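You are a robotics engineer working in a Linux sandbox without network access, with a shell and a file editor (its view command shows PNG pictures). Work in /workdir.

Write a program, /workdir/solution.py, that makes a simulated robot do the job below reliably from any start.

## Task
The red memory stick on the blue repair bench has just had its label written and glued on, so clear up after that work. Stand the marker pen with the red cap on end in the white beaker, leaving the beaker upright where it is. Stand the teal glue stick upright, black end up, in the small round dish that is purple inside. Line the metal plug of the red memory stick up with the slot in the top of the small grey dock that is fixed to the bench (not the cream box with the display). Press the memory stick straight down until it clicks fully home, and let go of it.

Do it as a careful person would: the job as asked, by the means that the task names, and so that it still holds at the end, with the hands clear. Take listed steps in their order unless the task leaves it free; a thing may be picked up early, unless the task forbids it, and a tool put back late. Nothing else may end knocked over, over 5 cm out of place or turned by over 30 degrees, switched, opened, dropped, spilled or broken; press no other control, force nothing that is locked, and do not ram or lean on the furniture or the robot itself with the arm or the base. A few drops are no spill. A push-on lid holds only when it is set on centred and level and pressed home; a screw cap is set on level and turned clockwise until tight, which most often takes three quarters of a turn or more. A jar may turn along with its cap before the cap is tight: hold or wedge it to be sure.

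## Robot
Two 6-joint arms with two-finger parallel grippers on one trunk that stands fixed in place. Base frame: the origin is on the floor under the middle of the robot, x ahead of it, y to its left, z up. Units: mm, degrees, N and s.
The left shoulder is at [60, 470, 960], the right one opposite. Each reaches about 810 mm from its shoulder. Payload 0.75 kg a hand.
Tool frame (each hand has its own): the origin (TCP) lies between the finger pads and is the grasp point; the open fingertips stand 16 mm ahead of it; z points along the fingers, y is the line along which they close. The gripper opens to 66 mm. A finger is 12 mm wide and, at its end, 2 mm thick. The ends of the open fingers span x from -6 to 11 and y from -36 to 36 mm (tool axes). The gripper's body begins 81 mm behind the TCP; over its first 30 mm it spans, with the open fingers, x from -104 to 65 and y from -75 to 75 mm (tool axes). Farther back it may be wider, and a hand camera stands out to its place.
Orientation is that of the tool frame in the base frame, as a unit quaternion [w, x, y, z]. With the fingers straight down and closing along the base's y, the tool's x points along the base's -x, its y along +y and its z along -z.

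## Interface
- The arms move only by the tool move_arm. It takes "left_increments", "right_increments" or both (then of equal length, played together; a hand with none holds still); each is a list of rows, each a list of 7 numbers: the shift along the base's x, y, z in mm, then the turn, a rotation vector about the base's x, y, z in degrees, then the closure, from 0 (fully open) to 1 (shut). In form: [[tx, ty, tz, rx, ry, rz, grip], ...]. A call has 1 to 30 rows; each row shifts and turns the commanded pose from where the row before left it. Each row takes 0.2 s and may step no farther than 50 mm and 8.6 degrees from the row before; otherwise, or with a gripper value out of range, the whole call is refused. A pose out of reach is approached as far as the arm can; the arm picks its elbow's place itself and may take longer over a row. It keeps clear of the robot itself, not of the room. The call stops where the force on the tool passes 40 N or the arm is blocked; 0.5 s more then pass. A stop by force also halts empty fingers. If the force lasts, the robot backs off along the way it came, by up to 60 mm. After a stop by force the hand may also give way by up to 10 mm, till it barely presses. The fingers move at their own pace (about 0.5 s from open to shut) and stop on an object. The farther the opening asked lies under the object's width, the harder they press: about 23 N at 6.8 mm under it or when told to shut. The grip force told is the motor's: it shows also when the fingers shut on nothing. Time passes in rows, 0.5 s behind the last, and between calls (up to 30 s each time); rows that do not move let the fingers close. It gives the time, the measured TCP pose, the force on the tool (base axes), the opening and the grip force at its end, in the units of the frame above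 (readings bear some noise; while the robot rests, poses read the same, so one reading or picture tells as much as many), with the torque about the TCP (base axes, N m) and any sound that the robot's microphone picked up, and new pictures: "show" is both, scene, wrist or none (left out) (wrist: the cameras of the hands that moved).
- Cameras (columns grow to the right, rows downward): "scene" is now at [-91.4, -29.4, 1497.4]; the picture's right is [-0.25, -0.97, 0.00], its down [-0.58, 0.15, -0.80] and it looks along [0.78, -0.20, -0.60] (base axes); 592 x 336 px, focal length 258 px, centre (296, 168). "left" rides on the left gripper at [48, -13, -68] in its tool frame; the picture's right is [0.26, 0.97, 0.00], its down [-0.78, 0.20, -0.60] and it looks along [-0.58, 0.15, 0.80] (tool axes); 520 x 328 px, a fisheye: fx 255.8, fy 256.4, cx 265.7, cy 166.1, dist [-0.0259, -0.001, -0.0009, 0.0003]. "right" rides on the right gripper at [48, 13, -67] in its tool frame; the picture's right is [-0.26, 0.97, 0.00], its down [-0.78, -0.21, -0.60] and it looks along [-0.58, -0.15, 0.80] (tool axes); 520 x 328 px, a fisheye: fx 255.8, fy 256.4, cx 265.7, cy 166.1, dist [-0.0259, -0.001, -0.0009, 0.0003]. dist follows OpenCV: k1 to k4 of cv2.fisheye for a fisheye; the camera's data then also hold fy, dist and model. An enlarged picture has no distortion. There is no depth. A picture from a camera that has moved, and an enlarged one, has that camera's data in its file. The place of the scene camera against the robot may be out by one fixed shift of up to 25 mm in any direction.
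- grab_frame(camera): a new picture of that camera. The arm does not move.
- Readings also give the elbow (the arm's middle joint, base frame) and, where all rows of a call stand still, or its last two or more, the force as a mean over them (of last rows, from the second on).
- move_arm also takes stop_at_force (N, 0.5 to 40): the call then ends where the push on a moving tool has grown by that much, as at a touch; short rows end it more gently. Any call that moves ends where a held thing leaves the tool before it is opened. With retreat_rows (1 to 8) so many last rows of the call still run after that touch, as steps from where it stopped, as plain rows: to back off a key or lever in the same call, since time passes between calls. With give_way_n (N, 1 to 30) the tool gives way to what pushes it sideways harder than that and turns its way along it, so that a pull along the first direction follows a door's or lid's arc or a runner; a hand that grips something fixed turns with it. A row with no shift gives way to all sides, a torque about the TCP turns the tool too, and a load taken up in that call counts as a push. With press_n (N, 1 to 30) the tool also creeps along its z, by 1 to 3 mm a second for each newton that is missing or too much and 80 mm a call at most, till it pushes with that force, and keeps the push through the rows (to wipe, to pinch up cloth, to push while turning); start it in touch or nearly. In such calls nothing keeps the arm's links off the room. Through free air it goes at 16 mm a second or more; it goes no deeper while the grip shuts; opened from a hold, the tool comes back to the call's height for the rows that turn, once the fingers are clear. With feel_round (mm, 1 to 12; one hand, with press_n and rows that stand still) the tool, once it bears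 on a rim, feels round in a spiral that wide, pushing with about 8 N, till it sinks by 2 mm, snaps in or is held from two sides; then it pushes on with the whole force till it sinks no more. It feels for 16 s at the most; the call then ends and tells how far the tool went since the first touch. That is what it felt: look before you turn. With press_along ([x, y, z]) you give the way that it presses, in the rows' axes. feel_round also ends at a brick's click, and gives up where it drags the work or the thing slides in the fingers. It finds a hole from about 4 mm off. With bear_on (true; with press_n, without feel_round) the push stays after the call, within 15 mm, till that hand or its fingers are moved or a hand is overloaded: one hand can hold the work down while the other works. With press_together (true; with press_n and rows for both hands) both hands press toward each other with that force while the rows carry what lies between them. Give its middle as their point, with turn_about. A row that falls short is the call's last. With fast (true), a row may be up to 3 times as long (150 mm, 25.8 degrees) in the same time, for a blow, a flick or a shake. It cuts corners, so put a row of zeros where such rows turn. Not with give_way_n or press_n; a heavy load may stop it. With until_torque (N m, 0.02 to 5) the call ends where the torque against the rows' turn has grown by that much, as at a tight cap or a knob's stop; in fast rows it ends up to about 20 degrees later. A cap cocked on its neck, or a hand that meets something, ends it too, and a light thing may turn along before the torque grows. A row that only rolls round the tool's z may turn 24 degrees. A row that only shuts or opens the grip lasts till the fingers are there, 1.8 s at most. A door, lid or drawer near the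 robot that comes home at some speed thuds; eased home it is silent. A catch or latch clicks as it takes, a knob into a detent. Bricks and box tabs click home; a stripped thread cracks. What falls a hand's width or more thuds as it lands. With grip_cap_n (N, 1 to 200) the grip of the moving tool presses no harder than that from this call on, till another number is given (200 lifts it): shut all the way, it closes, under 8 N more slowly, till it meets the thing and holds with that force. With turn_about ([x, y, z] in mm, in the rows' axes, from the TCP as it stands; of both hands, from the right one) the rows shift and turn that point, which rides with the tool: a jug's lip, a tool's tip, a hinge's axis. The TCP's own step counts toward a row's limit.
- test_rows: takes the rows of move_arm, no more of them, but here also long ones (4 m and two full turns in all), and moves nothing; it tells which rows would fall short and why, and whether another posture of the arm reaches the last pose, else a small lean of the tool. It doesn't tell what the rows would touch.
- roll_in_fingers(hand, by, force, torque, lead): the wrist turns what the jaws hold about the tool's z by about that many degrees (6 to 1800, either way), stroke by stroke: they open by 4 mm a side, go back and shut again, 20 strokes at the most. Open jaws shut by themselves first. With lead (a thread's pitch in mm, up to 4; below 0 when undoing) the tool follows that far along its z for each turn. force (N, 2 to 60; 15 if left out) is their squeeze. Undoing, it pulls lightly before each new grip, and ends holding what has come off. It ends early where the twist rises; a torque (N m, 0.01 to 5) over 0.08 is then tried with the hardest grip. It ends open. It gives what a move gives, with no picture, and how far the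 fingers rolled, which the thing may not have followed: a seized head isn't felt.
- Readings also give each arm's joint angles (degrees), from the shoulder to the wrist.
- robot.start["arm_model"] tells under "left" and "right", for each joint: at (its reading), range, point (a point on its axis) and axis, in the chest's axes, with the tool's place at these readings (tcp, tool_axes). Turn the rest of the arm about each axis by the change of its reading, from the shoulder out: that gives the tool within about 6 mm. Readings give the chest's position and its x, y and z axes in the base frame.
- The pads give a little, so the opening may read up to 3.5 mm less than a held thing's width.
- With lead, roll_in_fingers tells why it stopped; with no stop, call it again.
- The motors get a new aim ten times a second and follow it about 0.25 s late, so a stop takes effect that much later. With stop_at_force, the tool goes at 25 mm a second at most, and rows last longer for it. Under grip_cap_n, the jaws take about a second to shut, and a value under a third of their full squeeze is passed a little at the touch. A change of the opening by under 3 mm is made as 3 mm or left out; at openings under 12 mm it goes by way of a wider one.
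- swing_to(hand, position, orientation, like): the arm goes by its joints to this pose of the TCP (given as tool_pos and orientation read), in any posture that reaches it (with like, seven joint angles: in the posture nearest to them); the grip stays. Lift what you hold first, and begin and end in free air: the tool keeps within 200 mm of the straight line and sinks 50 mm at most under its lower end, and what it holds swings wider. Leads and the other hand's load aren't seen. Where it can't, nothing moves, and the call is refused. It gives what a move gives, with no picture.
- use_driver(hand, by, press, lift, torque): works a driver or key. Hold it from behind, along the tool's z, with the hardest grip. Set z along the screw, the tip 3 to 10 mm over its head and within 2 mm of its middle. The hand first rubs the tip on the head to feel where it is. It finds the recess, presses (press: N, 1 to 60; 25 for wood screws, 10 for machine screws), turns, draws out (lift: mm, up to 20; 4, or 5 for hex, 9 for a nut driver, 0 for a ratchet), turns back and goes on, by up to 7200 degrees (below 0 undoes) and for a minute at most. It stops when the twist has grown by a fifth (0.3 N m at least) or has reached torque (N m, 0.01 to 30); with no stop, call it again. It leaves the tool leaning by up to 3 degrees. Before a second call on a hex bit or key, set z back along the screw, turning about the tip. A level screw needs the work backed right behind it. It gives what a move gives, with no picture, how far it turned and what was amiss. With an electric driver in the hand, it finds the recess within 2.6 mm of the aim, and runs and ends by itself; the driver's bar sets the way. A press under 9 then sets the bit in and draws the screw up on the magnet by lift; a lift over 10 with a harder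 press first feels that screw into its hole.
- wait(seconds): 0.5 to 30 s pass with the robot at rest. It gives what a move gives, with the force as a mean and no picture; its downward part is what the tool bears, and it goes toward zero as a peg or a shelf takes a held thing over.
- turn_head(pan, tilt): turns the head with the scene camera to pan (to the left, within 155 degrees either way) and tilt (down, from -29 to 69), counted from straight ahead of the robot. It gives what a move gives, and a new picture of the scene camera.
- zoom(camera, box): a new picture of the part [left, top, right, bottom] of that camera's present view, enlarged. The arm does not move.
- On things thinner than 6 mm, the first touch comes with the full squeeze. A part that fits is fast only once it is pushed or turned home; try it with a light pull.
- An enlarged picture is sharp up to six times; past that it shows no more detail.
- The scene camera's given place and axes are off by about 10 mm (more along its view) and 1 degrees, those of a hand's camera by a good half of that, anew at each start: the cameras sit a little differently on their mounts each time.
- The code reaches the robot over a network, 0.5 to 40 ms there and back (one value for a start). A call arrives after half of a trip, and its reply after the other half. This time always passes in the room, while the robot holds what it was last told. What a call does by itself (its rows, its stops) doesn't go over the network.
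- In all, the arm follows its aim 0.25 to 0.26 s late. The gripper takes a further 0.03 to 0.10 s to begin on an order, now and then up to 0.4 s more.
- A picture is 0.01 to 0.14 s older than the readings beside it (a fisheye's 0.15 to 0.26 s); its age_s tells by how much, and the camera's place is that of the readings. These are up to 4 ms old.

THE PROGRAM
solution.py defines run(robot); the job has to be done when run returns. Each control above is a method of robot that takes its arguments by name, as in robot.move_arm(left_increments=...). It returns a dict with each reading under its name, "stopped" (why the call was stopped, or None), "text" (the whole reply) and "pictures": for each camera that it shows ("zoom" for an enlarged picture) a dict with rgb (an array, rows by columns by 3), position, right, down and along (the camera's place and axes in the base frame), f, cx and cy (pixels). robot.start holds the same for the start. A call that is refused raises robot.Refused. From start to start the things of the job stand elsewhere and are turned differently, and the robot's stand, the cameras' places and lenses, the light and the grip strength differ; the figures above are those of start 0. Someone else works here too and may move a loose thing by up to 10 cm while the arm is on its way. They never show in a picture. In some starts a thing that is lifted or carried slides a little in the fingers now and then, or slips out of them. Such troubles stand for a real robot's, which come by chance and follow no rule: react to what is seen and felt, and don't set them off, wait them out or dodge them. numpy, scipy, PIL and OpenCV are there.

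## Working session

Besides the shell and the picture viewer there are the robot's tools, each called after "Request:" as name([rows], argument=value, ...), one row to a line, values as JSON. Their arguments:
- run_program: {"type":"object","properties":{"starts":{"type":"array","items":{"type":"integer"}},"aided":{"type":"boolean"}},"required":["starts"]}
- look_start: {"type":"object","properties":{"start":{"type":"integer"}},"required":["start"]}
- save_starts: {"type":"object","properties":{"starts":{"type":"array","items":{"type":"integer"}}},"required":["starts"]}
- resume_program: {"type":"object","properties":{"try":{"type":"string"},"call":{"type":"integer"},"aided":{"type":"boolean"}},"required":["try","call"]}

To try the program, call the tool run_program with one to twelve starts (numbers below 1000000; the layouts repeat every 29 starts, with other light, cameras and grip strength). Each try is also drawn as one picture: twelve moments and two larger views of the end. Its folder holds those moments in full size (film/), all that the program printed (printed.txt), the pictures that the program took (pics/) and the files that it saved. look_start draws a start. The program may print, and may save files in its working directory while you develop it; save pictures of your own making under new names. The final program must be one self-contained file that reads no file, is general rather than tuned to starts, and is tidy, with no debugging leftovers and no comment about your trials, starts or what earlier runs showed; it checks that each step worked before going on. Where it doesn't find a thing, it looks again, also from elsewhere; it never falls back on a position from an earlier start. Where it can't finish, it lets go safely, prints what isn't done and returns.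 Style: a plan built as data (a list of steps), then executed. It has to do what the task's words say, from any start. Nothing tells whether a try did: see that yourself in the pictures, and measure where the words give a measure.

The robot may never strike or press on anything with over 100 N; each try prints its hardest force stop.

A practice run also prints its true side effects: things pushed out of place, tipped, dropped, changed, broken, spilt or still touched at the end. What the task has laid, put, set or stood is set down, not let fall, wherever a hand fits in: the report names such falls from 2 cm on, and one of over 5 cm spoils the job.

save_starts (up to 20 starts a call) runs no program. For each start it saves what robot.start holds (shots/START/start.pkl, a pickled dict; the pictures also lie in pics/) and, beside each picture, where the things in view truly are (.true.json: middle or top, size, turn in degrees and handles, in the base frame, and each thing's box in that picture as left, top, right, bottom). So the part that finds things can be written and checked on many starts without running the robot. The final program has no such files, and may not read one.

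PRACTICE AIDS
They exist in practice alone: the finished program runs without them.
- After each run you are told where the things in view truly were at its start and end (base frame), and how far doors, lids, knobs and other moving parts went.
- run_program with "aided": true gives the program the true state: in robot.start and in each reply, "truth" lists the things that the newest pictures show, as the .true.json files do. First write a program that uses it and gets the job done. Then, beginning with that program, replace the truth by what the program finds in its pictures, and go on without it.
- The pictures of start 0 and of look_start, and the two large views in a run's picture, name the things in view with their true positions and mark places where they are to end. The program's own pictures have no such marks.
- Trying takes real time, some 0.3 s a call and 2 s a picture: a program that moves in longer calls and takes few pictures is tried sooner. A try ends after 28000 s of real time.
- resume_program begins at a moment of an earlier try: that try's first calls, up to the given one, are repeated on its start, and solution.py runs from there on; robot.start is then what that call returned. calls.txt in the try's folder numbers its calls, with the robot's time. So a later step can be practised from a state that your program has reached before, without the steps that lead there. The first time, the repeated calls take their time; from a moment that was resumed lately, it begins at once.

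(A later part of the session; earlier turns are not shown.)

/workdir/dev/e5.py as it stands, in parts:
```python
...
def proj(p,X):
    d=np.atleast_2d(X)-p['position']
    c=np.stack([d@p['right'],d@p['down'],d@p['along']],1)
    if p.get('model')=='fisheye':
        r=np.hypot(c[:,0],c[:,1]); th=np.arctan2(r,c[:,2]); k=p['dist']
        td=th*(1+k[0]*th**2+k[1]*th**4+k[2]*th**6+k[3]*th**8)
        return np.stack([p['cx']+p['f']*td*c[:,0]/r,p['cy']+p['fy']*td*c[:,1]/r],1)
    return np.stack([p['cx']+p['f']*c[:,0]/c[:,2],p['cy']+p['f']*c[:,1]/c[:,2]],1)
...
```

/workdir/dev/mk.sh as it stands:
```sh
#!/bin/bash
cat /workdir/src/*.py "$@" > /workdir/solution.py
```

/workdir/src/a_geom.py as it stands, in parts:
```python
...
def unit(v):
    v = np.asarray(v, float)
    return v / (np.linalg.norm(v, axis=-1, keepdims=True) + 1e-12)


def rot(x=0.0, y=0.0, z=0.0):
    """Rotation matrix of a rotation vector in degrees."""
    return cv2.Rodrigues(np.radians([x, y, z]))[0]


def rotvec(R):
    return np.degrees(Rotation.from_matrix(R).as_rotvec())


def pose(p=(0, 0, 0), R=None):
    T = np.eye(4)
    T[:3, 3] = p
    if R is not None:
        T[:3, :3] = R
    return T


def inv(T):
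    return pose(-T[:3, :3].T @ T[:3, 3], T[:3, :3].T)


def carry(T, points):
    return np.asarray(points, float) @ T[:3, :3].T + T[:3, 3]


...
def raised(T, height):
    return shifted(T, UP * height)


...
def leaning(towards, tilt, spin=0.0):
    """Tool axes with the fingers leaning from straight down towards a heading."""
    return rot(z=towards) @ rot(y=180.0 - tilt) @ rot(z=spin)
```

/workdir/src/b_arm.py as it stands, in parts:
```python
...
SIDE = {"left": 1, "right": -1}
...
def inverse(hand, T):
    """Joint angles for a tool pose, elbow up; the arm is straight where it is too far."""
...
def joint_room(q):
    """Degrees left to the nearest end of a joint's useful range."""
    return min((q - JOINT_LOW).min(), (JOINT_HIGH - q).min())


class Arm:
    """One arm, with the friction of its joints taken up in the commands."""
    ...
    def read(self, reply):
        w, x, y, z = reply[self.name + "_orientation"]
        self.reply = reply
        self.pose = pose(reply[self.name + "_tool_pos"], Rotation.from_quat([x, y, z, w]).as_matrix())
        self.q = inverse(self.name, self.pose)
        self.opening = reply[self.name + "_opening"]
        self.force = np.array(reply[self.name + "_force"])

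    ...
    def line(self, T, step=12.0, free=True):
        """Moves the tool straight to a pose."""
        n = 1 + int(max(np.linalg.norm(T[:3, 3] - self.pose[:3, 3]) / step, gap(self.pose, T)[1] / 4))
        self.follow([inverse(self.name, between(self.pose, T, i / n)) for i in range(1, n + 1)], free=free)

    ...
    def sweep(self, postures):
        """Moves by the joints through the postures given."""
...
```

View /tmp/a.png

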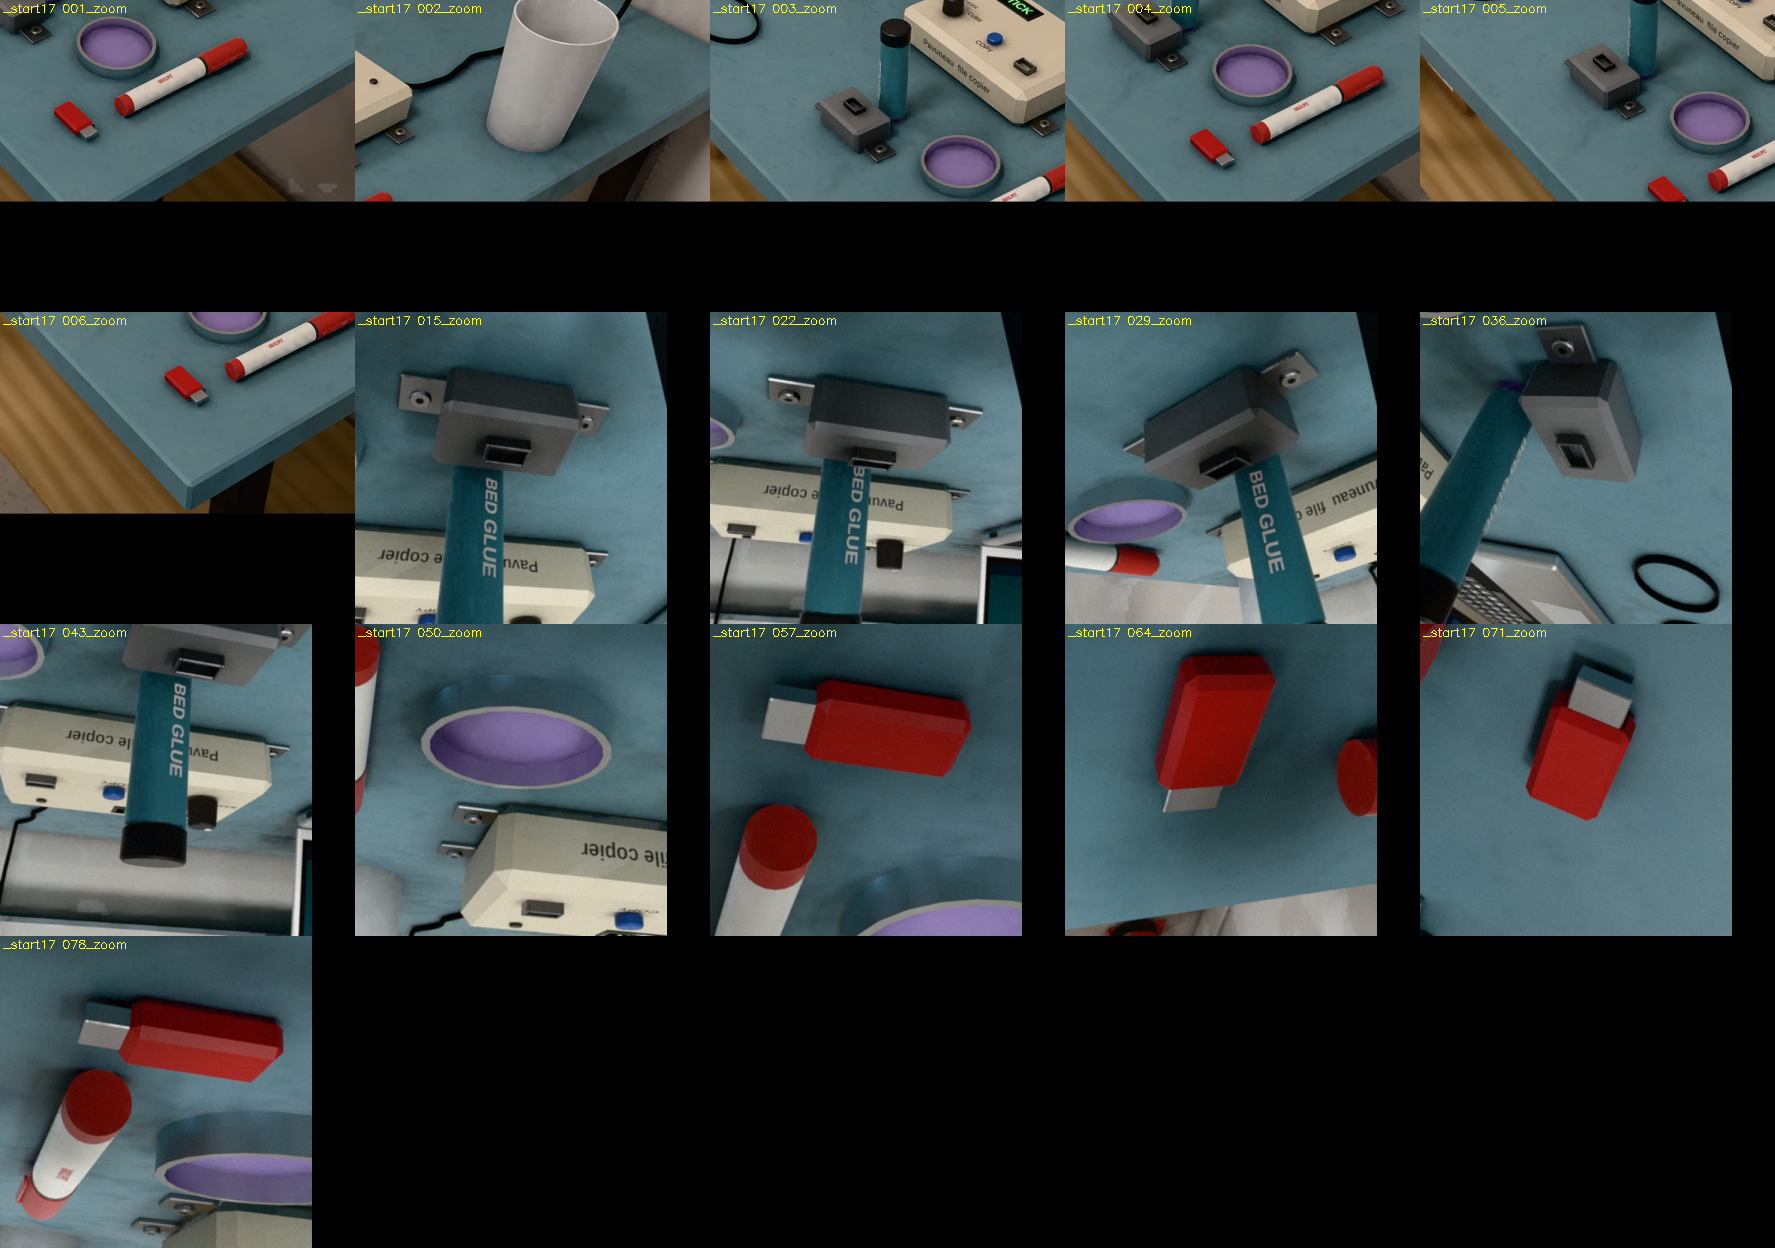

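```bash
cd /workdir; cat > src/c_shape.py <<'E'
# ------------------------------------------------------------------ shapes


def block(x, y, z, chamfer=0.0):
    """Corners of a box given by its ranges, with its edges chamfered."""
    corners = np.array(list(itertools.product(x, y, z)), float)
    if not chamfer:
        return corners
    inward = -np.sign(corners - corners.mean(0)) * chamfer
    return np.vstack([corners + inward * (1 - np.eye(3)[k]) for k in range(3)])


def turned(*profile, sides=32):
    """Corners of a body of revolution about z, from (radius, height) pairs."""
    a = np.arange(sides) * 2 * np.pi / sides
    return np.vstack([np.c_[r * np.cos(a), r * np.sin(a), np.full(sides, z)] for r, z in profile])


class Part:
    """A convex piece of a thing, of one colour."""

    def __init__(self, colour, corners, creases=True):
        self.colour, self.corners = colour, corners
        hull = ConvexHull(corners)
        self.planes = np.unique(hull.equations.round(5), axis=0)
        normals, ends, faces = hull.equations[:, :3], [], []
        for f, (triangle, neighbours) in enumerate(zip(hull.simplices, hull.neighbors)):
            for k, g in enumerate(neighbours):
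                if g > f and normals[f] @ normals[g] < 0.9999:
                    ends.append(np.delete(triangle, k))
                    faces.append(normals[[f, g]])
        self.ends, self.faces = np.array(ends), np.array(faces)
        self.sharp = creases & ((self.faces[:, 0] * self.faces[:, 1]).sum(1) < 0.85)

    def depth(self, points):
        """Distance of points from the part, never too large; negative inside."""
        return (points @ self.planes[:, :3].T + self.planes[:, 3]).max(-1)

    def hides(self, points, eye, margin=-0.15):
        start = points @ self.planes[:, :3].T + self.planes[:, 3] - margin
        rate = (eye - points) @ self.planes[:, :3].T + 1e-9
        crossing = -start / rate
        return np.where(rate < 0, crossing, 0).max(1).clip(0) < np.where(rate > 0, crossing, 1).min(1)

    def edges(self, eye, spacing):
        """Points on the outline and the creases as seen from the eye: end corners and share."""
        a, b = self.corners[self.ends[:, 0]], self.corners[self.ends[:, 1]]
        front = np.einsum("efk,ek->ef", self.faces, eye - a) > 0
        seen = (front[:, 0] != front[:, 1]) | (self.sharp & front[:, 0])
        length = np.linalg.norm(np.cross(b - a, unit(eye - a)), axis=1)
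        count = np.maximum(1, np.round(length / spacing)).astype(int) * (seen & (length > 0.3 * spacing))
        share = np.concatenate([(np.arange(n) + 0.5) / max(n, 1) for n in count])
        return np.repeat(self.ends, count, axis=0), share[:, None]


E
cat > src/d_view.py <<'E'
# ------------------------------------------------------------------ seeing


class View:
    """A picture with the place and the lens of its camera."""

    def __init__(self, picture, camera=None):
        axes = np.c_[picture["right"], picture["down"], picture["along"]]
        self.camera = pose(picture["position"], Rotation.from_matrix(axes).as_matrix()) if camera is None else camera
        self.rgb = np.asarray(picture["rgb"], np.float32)
        self.size = np.array(self.rgb.shape[1::-1])
        self.focal = np.array([picture["f"], picture.get("fy", picture["f"])])
        self.centre = np.array([picture["cx"], picture["cy"]]) - 0.5
        self.dist = picture["dist"] if picture.get("model") == "fisheye" else None
        self.smooth = np.sqrt(cv2.GaussianBlur(self.rgb, (0, 0), 0.8) + 10)

    @property
    def eye(self):
        return self.camera[:3, 3]

    def bent(self, theta):
        return theta * np.polyval([*self.dist[::-1], 1], theta ** 2)

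    def project(self, points):
        c = (np.asarray(points) - self.eye) @ self.camera[:3, :3]
        if self.dist is None:
            return self.centre + self.focal * c[..., :2] / np.maximum(c[..., 2:], 1e-3)
        r = np.linalg.norm(c[..., :2], axis=-1, keepdims=True) + 1e-9
        return self.centre + self.focal * c[..., :2] / r * self.bent(np.arctan2(r, c[..., 2:]))

    def ray(self, pixels):
        xy = (np.asarray(pixels, float) - self.centre) / self.focal
        r = np.linalg.norm(xy, axis=-1, keepdims=True) + 1e-9
        theta = np.arctan(r)
        if self.dist is not None:
            for _ in range(6):
                theta = theta + r - self.bent(theta)
        return np.concatenate([xy / r * np.sin(theta), np.cos(theta)], -1) @ self.camera[:3, :3].T

    def inside(self, pixels, margin=0):
        return ((pixels >= margin) & (pixels <= self.size - 1 - margin)).all(-1)

    def pixel_size(self, point):
        return np.linalg.norm(point - self.eye) / self.focal[0]

    def steps(self, pixels, normals, reach):
        """Strength of the colour step at each pixel along short lines across an edge."""
        along = np.arange(-reach - 1, reach + 2)[None, :, None, None] * normals[:, None, None]
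        aside = np.array([-1.5, 0, 1.5])[None, None, :, None] * (normals[:, None, None, ::-1] * [1, -1])
        at = (pixels[:, None, None] + along + aside).astype(np.float32).reshape(len(pixels), -1, 2)
        colours = cv2.remap(self.smooth, at, None, cv2.INTER_LINEAR, borderMode=cv2.BORDER_REPLICATE)
        colours = colours.reshape(len(pixels), -1, 3, 3).mean(2)
        return np.linalg.norm(colours[:, 2:] - colours[:, :-2], axis=-1)


def outline(parts, T, view, blockers=()):
    """Points and directions of the edges of a thing that a view shows, in the thing's frame."""
    eye = carry(inv(T), view.eye)
    spacing = 5 * view.pixel_size(T[:3, 3])
    found = []
    for index, part in enumerate(parts):
        ends, share = part.edges(eye, spacing)
        a, b = part.corners[ends[:, 0]], part.corners[ends[:, 1]]
        points = a + share * (b - a)
        keep = view.inside(view.project(carry(T, points)), 3)
        for other in parts:
            if other is not part:
                keep &= ~other.hides(points, eye)
        for other, place in blockers:
            keep &= ~other.hides(carry(inv(place) @ T, points), carry(inv(place), view.eye), 1.0)
        found.append(np.c_[points, unit(b - a), ends, share, np.full(len(share), index)][keep])
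    return np.vstack(found)


def match(view, T, edges, reach):
    """For each edge point, the nearest strong colour step across the edge."""
    pixels = view.project(carry(T, edges[:, :3]))
    tangents = unit(view.project(carry(T, edges[:, :3] + 0.1 * edges[:, 3:6])) - pixels)
    normals = tangents[:, ::-1] * [1, -1]
    strength = view.steps(pixels, normals, reach)
    before, here, after = strength[:, :-2], strength[:, 1:-1], strength[:, 2:]
    offsets = np.arange(1 - reach, reach)
    merit = ((here >= before) & (here > after)) * np.tanh(here / 1.2) * np.exp(-(offsets / (0.7 * reach)) ** 2)
    best = np.arange(len(edges)), merit.argmax(1)
    fine = 0.5 * (before - after)[best] / np.minimum((before - 2 * here + after)[best], -1e-6)
    offset = offsets[best[1]] + fine.clip(-0.5, 0.5)
    weight = np.tanh(np.maximum(here[best] - 0.12, 0) / 0.5) * (merit[best] > 0)
    return pixels + offset[:, None] * normals, normals, offset, weight


def varied(T, change):
    """A pose shifted by change[:3] and turned about its origin by change[3:]."""
    return pose(T[:3, 3] + change[:3], rot(*change[3:]) @ T[:3, :3])


def fit(parts, T, views, spread, slack=3.0, blockers=(), expected=None):
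    """Refines a thing's pose on its edges. Returns the pose and how well the edges agree.

    spread holds the six deviations (mm, degrees; base axes) by which the pose may stray from
    the expected one; slack is how far in mm the edges may lie from where they are first sought.
    """
    expected = T if expected is None else expected
    agreement = 0.0
    for shrink in (1, 1, 0.7, 0.5, 0.5, 0.35, 0.25, 0.2, 0.15, 0.1):
        stray = np.r_[T[:3, 3] - expected[:3, 3], rotvec(T[:3, :3] @ expected[:3, :3].T)]
        rows, misses, good = [np.diag(1 / np.array(spread))], [-stray / spread], []
        for view in views:
            edges = outline(parts, T, view, blockers)
            if len(edges) < 12:
                continue
            reach = int(np.clip(shrink * slack / view.pixel_size(T[:3, 3]), 3, 40))
            _, normals, offset, weight = match(view, T, edges, reach)
            pixels = view.project(carry(T, edges[:, :3]))
            slopes = np.stack([((view.project(carry(varied(T, 0.01 * e), edges[:, :3])) - pixels) * normals).sum(1)
                               for e in np.eye(6)], 1) / 0.01
            trust = np.sqrt(weight / (1 + (offset / (0.3 * reach)) ** 2)) / (0.6 * reach)
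            rows.append(slopes * trust[:, None])
            misses.append(offset * trust)
            good.append(weight * np.exp(-(offset / 1.5) ** 2))
        if not good:
            return T, 0.0
        T = varied(T, np.linalg.lstsq(np.vstack(rows), np.concatenate(misses), rcond=None)[0])
        agreement = np.concatenate(good).mean()
    return T, agreement


E
cat > dev/t.py <<'E'
import glob,json,pickle,sys,os,time
for f in sorted(glob.glob('/workdir/src/*.py')): exec(compile(open(f).read(),f,'exec'))
np.set_printoptions(suppress=True,precision=2,linewidth=170)
def load(png):
    p=json.load(open(png[:-4]+'.json')); p['rgb']=cv2.imread(png)[:,:,::-1].copy(); return p
def draw(view,items,sc=1,gamma=.7):
    im=(255*(view.rgb[:,:,::-1]/255)**gamma).astype(np.uint8); im=np.ascontiguousarray(cv2.resize(im,None,fx=sc,fy=sc,interpolation=cv2.INTER_CUBIC))
    for parts,T,col in items:
        e=outline(parts,T,view)
        for u in (view.project(carry(T,e[:,:3]))+.5)*sc-.5: cv2.circle(im,(int(round(u[0]*8)),int(round(u[1]*8))),6,col,-1,cv2.LINE_AA,3)
    return im
def sheet(ims,cols,f='/tmp/a.png',sc=1):
    h=max(i.shape[0] for i in ims); w=max(i.shape[1] for i in ims); g=[]
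    for i in ims:
        c=np.zeros((h,w,3),np.uint8); c[:i.shape[0],:i.shape[1]]=i; g.append(c)
    while len(g)%cols: g.append(np.zeros_like(g[0]))
    o=np.vstack([np.hstack(g[i:i+cols]) for i in range(0,len(g),cols)])
    cv2.imwrite(f,cv2.resize(o,None,fx=sc,fy=sc,interpolation=cv2.INTER_AREA))
E
cat > dev/shape.py <<'E'
exec(open('/workdir/dev/t.py').read())
def shapefit(make,p0,free,views,Ts,iters=8,r0=6):
    p=dict(p0)
    for it in range(iters):
        parts=make(**p); data=[]
        for v,T in zip(views,Ts):
            e=outline(parts,T,v); reach=max(3,r0-it)
            tg,n,o,w=match(v,T,e,reach); data.append((e,tg,n,w))
        def res(x):
            q=dict(p); q.update(zip(free,x[:len(free)])); C=make(raw=True,**q); r=[]
            for k,(v,T,(e,tg,n,w)) in enumerate(zip(views,Ts,data)):
                X=np.zeros((len(e),3))
                for i,c in enumerate(C):
                    m=e[:,9]==i; a=c[e[m,6].astype(int)];b=c[e[m,7].astype(int)]; X[m]=a+e[m,8:9]*(b-a)
                d=x[len(free)+6*k:][:6]
                r.append(((v.project(carry(varied(T,d),X))-tg)*n).sum(1)*np.sqrt(w)); r.append(d*.05)
            r.append((x[:len(free)]-[p[k] for k in free])*.3)
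            return np.concatenate(r)
        s=least_squares(res,np.r_[[p[k] for k in free],np.zeros(6*len(views))],loss='soft_l1',f_scale=.7,max_nfev=8)
        p.update(zip(free,s.x[:len(free)])); Ts=[varied(T,s.x[len(free)+6*k:][:6]) for k,T in enumerate(Ts)]
    print({k:round(float(v),2) for k,v in p.items()},'rms',np.sqrt(np.mean(s.fun**2)).round(2))
    return p,Ts
def multistart(parts,T,v,n=40,d=10,spread=(30,30,10,4,4,6)):
    rng=np.random.default_rng(0); best=(None,-1)
    for i in range(n):
        r=fit(parts,varied(T,np.r_[rng.normal(0,d,2),0,0,0,0]),[v],spread,slack=5)
        if r[1]>best[1]: best=r
    for i in range(10):
        r=fit(parts,varied(best[0],rng.normal(0,1,6)*[1,1,2,1,1,1]),[v],spread,slack=2,expected=T)
        if r[1]>best[1]: best=r
    return best
def dock(L=30,W=20,H=25,c=3,a=9.5,b=5.8,t=1.5,top=30,raw=False):
    C=[block((-L,L),(-W,W),(0,H),c),block((-a,a),(-b,-b+t),(H,top)),block((-a,a),(b-t,b),(H,top)),block((-a,-a+t),(-b,b),(H,top)),block((a-t,a),(-b,b),(H,top))]
    return C if raw else [Part('grey',c) for c in C]
def stick(w=9,t=4.5,l=31,c=1.5,a=6,b=2.3,raw=False):
    C=[block((-w,w),(-t,t),(41-l,41),c),block((-a,a),(-b,b),(0,41-l))]
    return C if raw else [Part('grey',c) for c in C]
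if __name__=='__main__':
    D='/workdir/runs/009_start17/pics/'
    V=[View(load(D+f'{k:03d}_zoom.png')) for k in (15,22,29,36)]
    T0=pose([552,127,900],rot(z=45)); Ts=[]
    for v in V:
        T,g=multistart(dock(),T0,v); print(g,T[:3,3]-T0[:3,3],rotvec(T[:3,:3]@T0[:3,:3].T)); Ts.append(T)
    p,Ts=shapefit(dock,dict(L=30,W=20,H=25,c=3,a=9.5,b=5.8,t=1.5,top=30),['L','H','c','a','b','t','top'],V,Ts,r0=8)
    ims=[draw(v,[(dock(**p),T,(0,255,255))])[50:350] for v,T in zip(V,Ts)]
    for T in Ts: print(T[:3,3]-T0[:3,3],rotvec(T[:3,:3]@T0[:3,:3].T))
    V=[View(load(D+f'{k:03d}_zoom.png')) for k in (57,64,71,78)]
    R=rot(z=45)@np.array([[0,0,1],[1,0,0],[0,1,0]]); T0=pose(np.array([418,50,904.5])-20.5*R[:,2],R); Ts=[]
    for v in V:
        T,g=multistart(stick(),T0,v); print(g,T[:3,3]-T0[:3,3],rotvec(T[:3,:3]@T0[:3,:3].T)); Ts.append(T)
    p,Ts=shapefit(stick,dict(w=9,t=4.5,l=31,c=1.5,a=6,b=2.3),['w','t','l','c','a','b'],V,Ts,r0=10)
    ims+=[draw(v,[(stick(**p),T,(0,255,255))])[40:340] for v,T in zip(V,Ts)]
    for T in Ts: print(T[:3,3]-T0[:3,3],rotvec(T[:3,:3]@T0[:3,:3].T))
    sheet(ims,3)
E
time python3 dev/shape.py
```

```text
0.7492187551583932 [-14.02   3.19   0.69] [-1.77  1.86 -0.49]
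0.6722198922027905 [-9.91  7.1  -3.18] [-1.24  1.2   0.65]
0.719495524449683 [-5.06 12.12  2.37] [-1.97  1.76 -0.33]
0.7745399663389921 [-9.53 -4.47 -2.8 ] [-0.84  1.51 -0.24]
{'L': 29.87, 'W': 20.0, 'H': 25.19, 'c': 3.08, 'a': 9.37, 'b': 5.84, 't': 1.09, 'top': 29.83} rms 0.7
[-14.44   3.51   1.  ] [-1.67  1.89 -0.42]
[-10.65   7.62  -3.08] [-1.04  1.34  0.71]
[-5.16 12.48  2.42] [-2.02  1.81 -0.47]
[-9.68 -4.51 -2.83] [-0.71  1.42 -0.17]
0.5332995761980709 [-10.59   4.34  -1.84] [1.79 2.73 1.58]
0.4964279438946164 [ 3.58 14.04  2.38] [ 1.6   4.11 -0.28]
0.4762013418443074 [-4.06 -5.87 -1.02] [-0.03  1.46 -0.33]
0.5417147259716426 [-6.45  7.88 -6.42] [1.43 2.33 1.46]
{'w': 9.1, 't': 4.59, 'l': 32.05, 'c': 2.06, 'a': 6.03, 'b': 2.2} rms 0.69
[-11.74   6.42   0.16] [-0.35  2.42 -0.02]
[ 3.54 13.96  2.32] [-0.98  2.55 -0.35]
[-3.24 -5.05 -1.59] [ 0.3   1.75 -0.35]
[-7.73  9.29 -5.52] [0.04 2.03 0.53]
real	0m16.518s
user	0m17.956s
sys	0m0.120s
```

View /tmp/a.png

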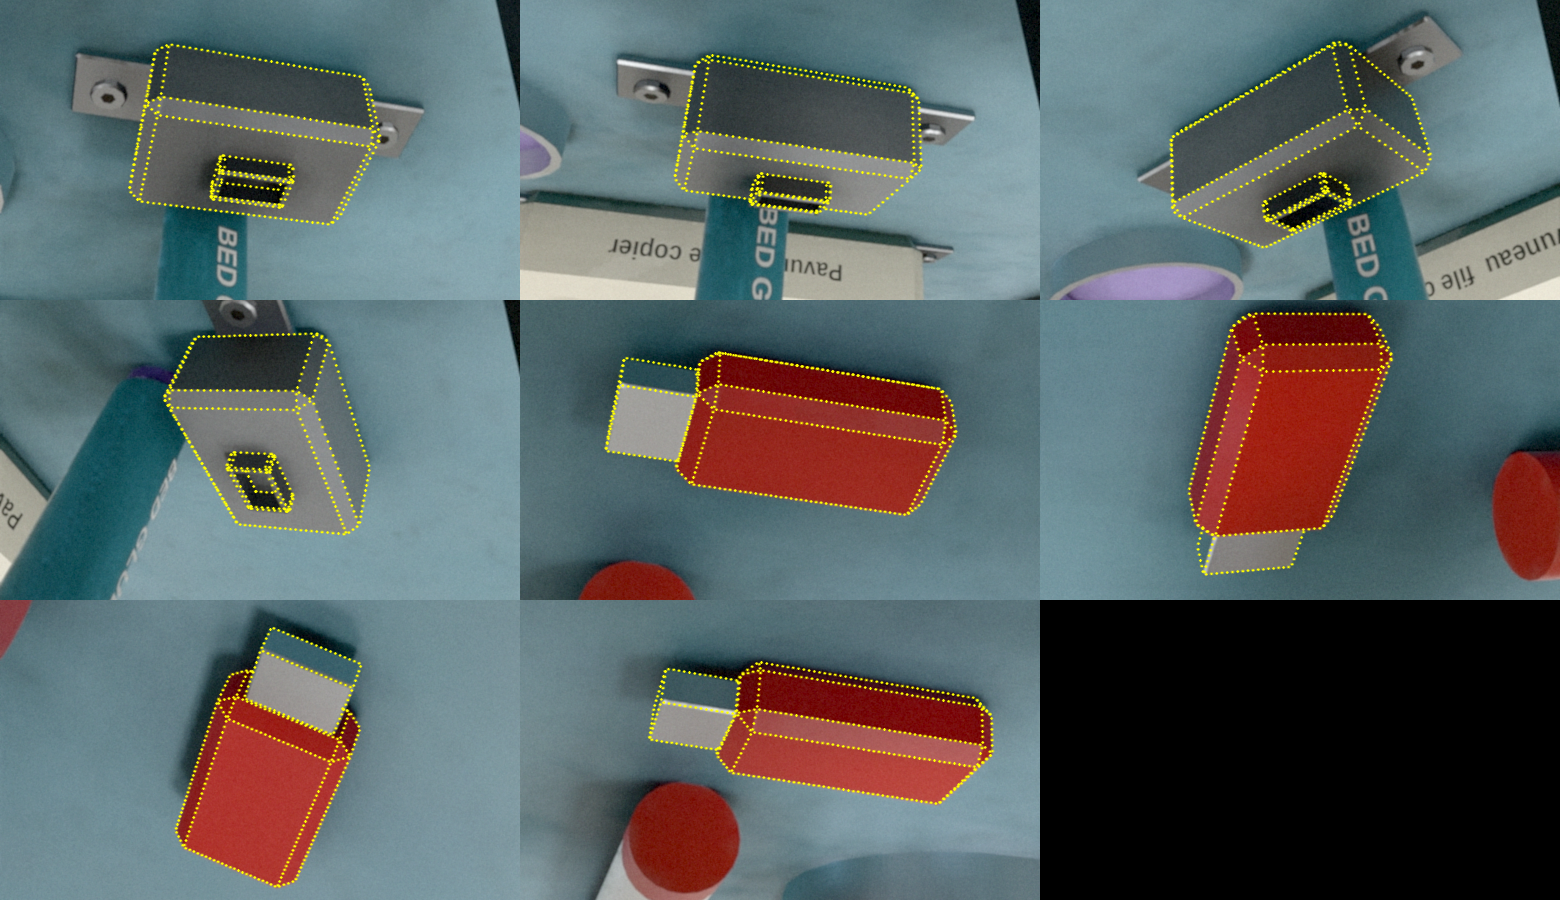

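```bash
cd /workdir; cat > dev/e6.py <<'E'
import pickle
def run(robot):
    log=open('log.txt','w'); out=[]
    def P(*a): print(*a,file=log,flush=True)
    L=Arm(robot,'left'); Rr=Arm(robot,'right')
    T={t['name']:np.array(t['centre']) for t in robot.start['truth']}
    dock=T['memory stick dock']; T['memory stick']=dock+[-134,-77,-11]
    def snap(tag,A,cam,box=None):
        r=robot.zoom(camera=cam,box=box) if box else robot.grab_frame(camera=cam)
        p=list(r['pictures'].values())[0]
        out.append(dict(tag=tag,cam=cam,pic=p,pose=A.pose,q=A.q,open=A.opening,truth=r.get('truth')))
        pickle.dump(out,open('out.pkl','wb'))
        return View(p)
    def zoomat(tag,A,cam,X,w,base):
        u=base.project(X); h=w*(.567 if cam=='scene' else 1)
        return snap(tag,A,cam,[int(max(0,u[0]-w)),int(max(0,u[1]-h)),int(min(base.size[0],u[0]+w)),int(min(base.size[1],u[1]+h))])
    L.sweep([inverse('left',pose([300,470,1160],leaning(0,0)))])
    s=View(robot.start['pictures']['scene'])
    zoomat('all',L,'scene',dock+[0,-120,20],s.focal[0]*.42,s)
    for n in ('marker pen','rinsing beaker','bed glue dauber'): zoomat(n,L,'scene',T[n],s.focal[0]*.2,s)
    def view(A,n,size,hd,tilt,spin,dist):
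        R=leaning(hd,tilt,spin)
        d=R@unit([-.3,.1*SIDE[A.name],.95]); p=T[n]-d*dist-R@[48,-13*SIDE[A.name],-68]
        G=pose(p,R); q=inverse(A.name,G)
        if joint_room(q)<0 or p[2]<960: P('skip',n,hd,tilt,q); return
        A.sweep([inverse(A.name,raised(G,60))]); A.line(G); P(n,np.round(p),np.round(q),np.round(A.pose[:3,3]-p,1),np.round(A.lag,2))
        b=snap('wide '+n,A,A.name); zoomat(n,A,A.name,T[n],256*size/dist+12,b)
        A.line(raised(G,60),30)
    L.sweep([inverse('left',pose([380,300,1150],leaning(-35,20)))])
    view(L,'bed glue dauber',55,-45,50,0,250)
    view(L,'glue dish',45,-45,45,0,300)
    view(L,'memory stick',35,-45,30,0,260)
    L.sweep([inverse('left',pose([380,300,1150],leaning(-35,20))),inverse('left',pose([300,470,1160],leaning(0,0)))])
    Rr.sweep([inverse('right',pose([380,-300,1180],leaning(35,20)))])
    view(Rr,'marker pen',75,45,35,0,220)
    view(Rr,'marker pen',75,45,35,70,230)
    view(Rr,'rinsing beaker',80,25,45,0,280)
E
dev/mk.sh dev/e6.py
```

```text
(no output)
```

Request:
run_program(starts=[3,12,20,22,23,26], aided=true)

```text
start 3: the program ran to its end; ended at 43 s after 38 calls; force stops 0; side effects: none; picture: runs/010_start3/film.png
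truly, at the start (base frame, mm): marker pen middle [465.0, -57.0, 909.0], turned 126.0 degrees; rinsing beaker middle [609.0, -183.0, 960.0], turned -23.0 degrees; bed glue dauber middle [549.0, 185.0, 949.0], turned -42.0 degrees; glue dish middle [587.0, 69.0, 906.0], turned 37.0 degrees; memory stick dock middle [552.0, 127.0, 915.0], turned -135.0 degrees
truly, at the end (base frame, mm): marker pen middle [465.0, -57.0, 909.0], turned 126.0 degrees; rinsing beaker middle [609.0, -183.0, 960.0], turned -23.0 degrees; bed glue dauber middle [549.0, 185.0, 949.0], turned -42.0 degrees; glue dish middle [587.0, 69.0, 906.0], turned 37.0 degrees; memory stick dock middle [552.0, 127.0, 915.0], turned -135.0 degrees; writer copy button middle [653.0, 9.0, 944.0], slid to -0.0 (shut 0.0, open 3.0); memory stick middle [418.0, 50.0, 904.0], turned 135.0 degrees; memory stick writer cord middle [806.0, -240.0, 932.0]; writer file dial middle [697.0, 53.0, 950.0], turned to 0.0 degrees (shut 0.0, open 120.0); memory stick writer plug middle [874.0, -337.0, 1090.0], turned -135.0 degrees
truly, parts that move: writer file dial turns from 0 (shut) to 120 (open) degrees: 0 at the start, 0 to 0 on the way, 0 at the end; first aid cabinet door turns from 0 (shut) to 105 (open) degrees: 0 at the start, 0 to 0 on the way, 0 at the end; writer copy button slides from 0 (shut) to 3 (open) mm: -0 at the start, -0 to -0 on the way, -0 at the end

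start 12: the program ran to its end; ended at 44 s after 38 calls; force stops 0; side effects: none; picture: runs/010_start12/film.png
truly, at the start (base frame, mm): marker pen middle [488.0, -86.0, 909.0], turned -17.0 degrees; rinsing beaker middle [677.0, -238.0, 960.0], turned 47.0 degrees; bed glue dauber middle [515.0, 196.0, 949.0], turned -66.0 degrees; glue dish middle [616.0, 83.0, 906.0], turned -176.0 degrees; memory stick dock middle [552.0, 127.0, 915.0], turned -135.0 degrees
truly, at the end (base frame, mm): marker pen middle [488.0, -86.0, 909.0], turned -17.0 degrees; rinsing beaker middle [677.0, -238.0, 960.0], turned 47.0 degrees; bed glue dauber middle [515.0, 196.0, 949.0], turned -66.0 degrees; glue dish middle [616.0, 83.0, 906.0], turned -176.0 degrees; memory stick dock middle [552.0, 127.0, 915.0], turned -135.0 degrees; memory stick writer plug middle [874.0, -337.0, 1090.0], turned -135.0 degrees; memory stick writer cord middle [806.0, -240.0, 932.0]; writer copy button middle [653.0, 9.0, 944.0], slid to -0.0 (shut 0.0, open 3.0); memory stick middle [418.0, 50.0, 904.0], turned 135.0 degrees; writer file dial middle [697.0, 53.0, 950.0], turned to 0.0 degrees (shut 0.0, open 120.0)
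truly, parts that move: writer file dial turns from 0 (shut) to 120 (open) degrees: 0 at the start, 0 to 0 on the way, 0 at the end; first aid cabinet door turns from 0 (shut) to 105 (open) degrees: 0 at the start, 0 to 0 on the way, 0 at the end; writer copy button slides from 0 (shut) to 3 (open) mm: -0 at the start, -0 to -0 on the way, -0 at the end

start 20: the program ran to its end; ended at 42 s after 38 calls; force stops 0; side effects: none; picture: runs/010_start20/film.png
truly, at the start (base frame, mm): marker pen middle [529.0, -129.0, 909.0], turned 132.0 degrees; rinsing beaker middle [685.0, -231.0, 960.0], turned 123.0 degrees; bed glue dauber middle [518.0, 171.0, 949.0], turned -52.0 degrees; glue dish middle [550.0, 47.0, 906.0], turned 170.0 degrees; memory stick dock middle [552.0, 127.0, 915.0], turned -135.0 degrees; first aid cabinet door middle [429.0, -642.0, 1530.0], turned to 0.0 degrees (shut 0.0, open 105.0)
truly, at the end (base frame, mm): marker pen middle [529.0, -129.0, 909.0], turned 132.0 degrees; rinsing beaker middle [685.0, -231.0, 960.0], turned 123.0 degrees; bed glue dauber middle [518.0, 171.0, 949.0], turned -52.0 degrees; glue dish middle [550.0, 47.0, 906.0], turned 170.0 degrees; memory stick dock middle [552.0, 127.0, 915.0], turned -135.0 degrees; memory stick writer cord middle [806.0, -240.0, 932.0]; memory stick writer plug middle [874.0, -337.0, 1090.0], turned -135.0 degrees; writer copy button middle [653.0, 9.0, 944.0], slid to -0.0 (shut 0.0, open 3.0); writer file dial middle [697.0, 53.0, 950.0], turned to 0.0 degrees (shut 0.0, open 120.0); memory stick middle [418.0, 50.0, 904.0], turned 135.0 degrees
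truly, parts that move: first aid cabinet door turns from 0 (shut) to 105 (open) degrees: 0 at the start, 0 to 0 on the way, 0 at the end; writer file dial turns from 0 (shut) to 120 (open) degrees: 0 at the start, 0 to 0 on the way, 0 at the end; writer copy button slides from 0 (shut) to 3 (open) mm: -0 at the start, -0 to -0 on the way, -0 at the end

start 22: the program ran to its end; ended at 44 s after 33 calls; force stops 0; side effects: none; picture: runs/010_start22/film.png
truly, at the start (base frame, mm): marker pen middle [330.0, 84.0, 909.0], turned 106.0 degrees; rinsing beaker middle [493.0, -63.0, 960.0], turned -116.0 degrees; bed glue dauber middle [235.0, 211.0, 949.0], turned -179.0 degrees; glue dish middle [466.0, 234.0, 906.0], turned -112.0 degrees; memory stick dock middle [410.0, 269.0, 915.0], turned -135.0 degrees; memory stick middle [276.0, 191.0, 904.0], turned 135.0 degrees; first aid cabinet door middle [287.0, -500.0, 1530.0], turned to 0.0 degrees (shut 0.0, open 105.0); writer copy button middle [511.0, 151.0, 944.0], slid to -0.0 (shut 0.0, open 3.0); writer file dial middle [555.0, 194.0, 950.0], turned to 0.0 degrees (shut 0.0, open 120.0); timing belt middle [566.0, 438.0, 903.0], turned -133.0 degrees
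truly, at the end (base frame, mm): marker pen middle [330.0, 84.0, 909.0], turned 106.0 degrees; rinsing beaker middle [493.0, -63.0, 960.0], turned -116.0 degrees; bed glue dauber middle [235.0, 211.0, 949.0], turned -179.0 degrees; glue dish middle [466.0, 234.0, 906.0], turned -112.0 degrees; memory stick dock middle [410.0, 269.0, 915.0], turned -135.0 degrees; timing belt middle [566.0, 438.0, 903.0], turned -133.0 degrees; writer copy button middle [511.0, 151.0, 944.0], slid to -0.0 (shut 0.0, open 3.0); memory stick middle [276.0, 191.0, 904.0], turned 135.0 degrees; memory stick writer cord middle [664.0, -98.0, 932.0]; memory stick writer plug middle [733.0, -195.0, 1090.0], turned -135.0 degrees; writer file dial middle [555.0, 194.0, 950.0], turned to 0.0 degrees (shut 0.0, open 120.0)
truly, parts that move: first aid cabinet door turns from 0 (shut) to 105 (open) degrees: 0 at the start, 0 to 0 on the way, -0 at the end; writer copy button slides from 0 (shut) to 3 (open) mm: -0 at the start, -0 to -0 on the way, -0 at the end; writer file dial turns from 0 (shut) to 120 (open) degrees: 0 at the start, 0 to 0 on the way, 0 at the end

start 23: the program ran to its end; ended at 43 s after 38 calls; force stops 0; side effects: none; picture: runs/010_start23/film.png
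truly, at the start (base frame, mm): marker pen middle [496.0, -48.0, 909.0], turned 158.0 degrees; rinsing beaker middle [641.0, -200.0, 960.0], turned -11.0 degrees; bed glue dauber middle [513.0, 137.0, 949.0], turned -40.0 degrees; glue dish middle [569.0, 33.0, 906.0], turned -67.0 degrees; memory stick dock middle [552.0, 127.0, 915.0], turned -135.0 degrees; first aid cabinet door middle [429.0, -642.0, 1530.0], turned to 0.0 degrees (shut 0.0, open 105.0)
truly, at the end (base frame, mm): marker pen middle [496.0, -48.0, 909.0], turned 158.0 degrees; rinsing beaker middle [641.0, -200.0, 960.0], turned -11.0 degrees; bed glue dauber middle [513.0, 137.0, 949.0], turned -40.0 degrees; glue dish middle [569.0, 33.0, 906.0], turned -67.0 degrees; memory stick dock middle [552.0, 127.0, 915.0], turned -135.0 degrees; writer copy button middle [653.0, 9.0, 944.0], slid to -0.0 (shut 0.0, open 3.0); memory stick writer cord middle [806.0, -240.0, 932.0]; memory stick middle [418.0, 50.0, 904.0], turned 135.0 degrees; memory stick writer plug middle [874.0, -337.0, 1090.0], turned -135.0 degrees; writer file dial middle [697.0, 53.0, 950.0], turned to 0.0 degrees (shut 0.0, open 120.0)
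truly, parts that move: first aid cabinet door turns from 0 (shut) to 105 (open) degrees: 0 at the start, 0 to 0 on the way, 0 at the end; writer file dial turns from 0 (shut) to 120 (open) degrees: 0 at the start, 0 to 0 on the way, 0 at the end; writer copy button slides from 0 (shut) to 3 (open) mm: -0 at the start, -0 to -0 on the way, -0 at the end

start 26: the program ran to its end; ended at 43 s after 38 calls; force stops 0; side effects: none; picture: runs/010_start26/film.png
truly, at the start (base frame, mm): marker pen middle [576.0, -129.0, 908.0], turned -105.0 degrees; rinsing beaker middle [653.0, -232.0, 960.0], turned 3.0 degrees; bed glue dauber middle [535.0, 82.0, 949.0], turned -160.0 degrees; glue dish middle [580.0, 8.0, 906.0], turned -164.0 degrees; memory stick dock middle [587.0, 92.0, 915.0], turned -135.0 degrees
truly, at the end (base frame, mm): marker pen middle [576.0, -129.0, 908.0], turned -105.0 degrees; rinsing beaker middle [653.0, -232.0, 960.0], turned 3.0 degrees; bed glue dauber middle [535.0, 82.0, 949.0], turned -160.0 degrees; glue dish middle [580.0, 8.0, 906.0], turned -164.0 degrees; memory stick dock middle [587.0, 92.0, 915.0], turned -135.0 degrees; writer copy button middle [688.0, -26.0, 944.0], slid to -0.0 (shut 0.0, open 3.0); memory stick middle [453.0, 14.0, 904.0], turned 135.0 degrees; memory stick writer cord middle [841.0, -275.0, 932.0]; memory stick writer plug middle [909.0, -372.0, 1090.0], turned -135.0 degrees; writer file dial middle [732.0, 18.0, 950.0], turned to 0.0 degrees (shut 0.0, open 120.0)
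truly, parts that move: writer file dial turns from 0 (shut) to 120 (open) degrees: 0 at the start, 0 to 0 on the way, 0 at the end; writer copy button slides from 0 (shut) to 3 (open) mm: -0 at the start, -0 to -0 on the way, -0 at the end
```

```bash
cd /workdir; cat > /tmp/s.py <<'E'
exec(open('/workdir/dev/t.py').read())
ims=[]
for s in (3,12,20,22,23,26):
    o=pickle.load(open(f'runs/010_start{s}/out.pkl','rb'))
    if s in (3,12,22,26): ims+=[o[0]['pic']['rgb'][:,:,::-1]]
o=pickle.load(open(f'runs/010_start20/out.pkl','rb'))
ims+=[e['pic']['rgb'][:,:,::-1] for e in o if e['tag'].startswith('wide')][:2]
ims+=[e['pic']['rgb'][:,:,::-1] for e in o[4:] if not e['tag'].startswith('wide')]
a=[np.pad(i,((0,336-i.shape[0]),(0,592-i.shape[1]),(0,0))) for i in ims[:6]]; b=[np.pad(i,((0,0),(0,72),(0,0))) for i in ims[6:]]
cv2.imwrite('/tmp/a.png',np.vstack([np.hstack(a[:3]),np.hstack(a[3:]),np.hstack(b[:3]),np.hstack(b[3:])]))
E
python3 /tmp/s.py
```

```text
(no output)
```

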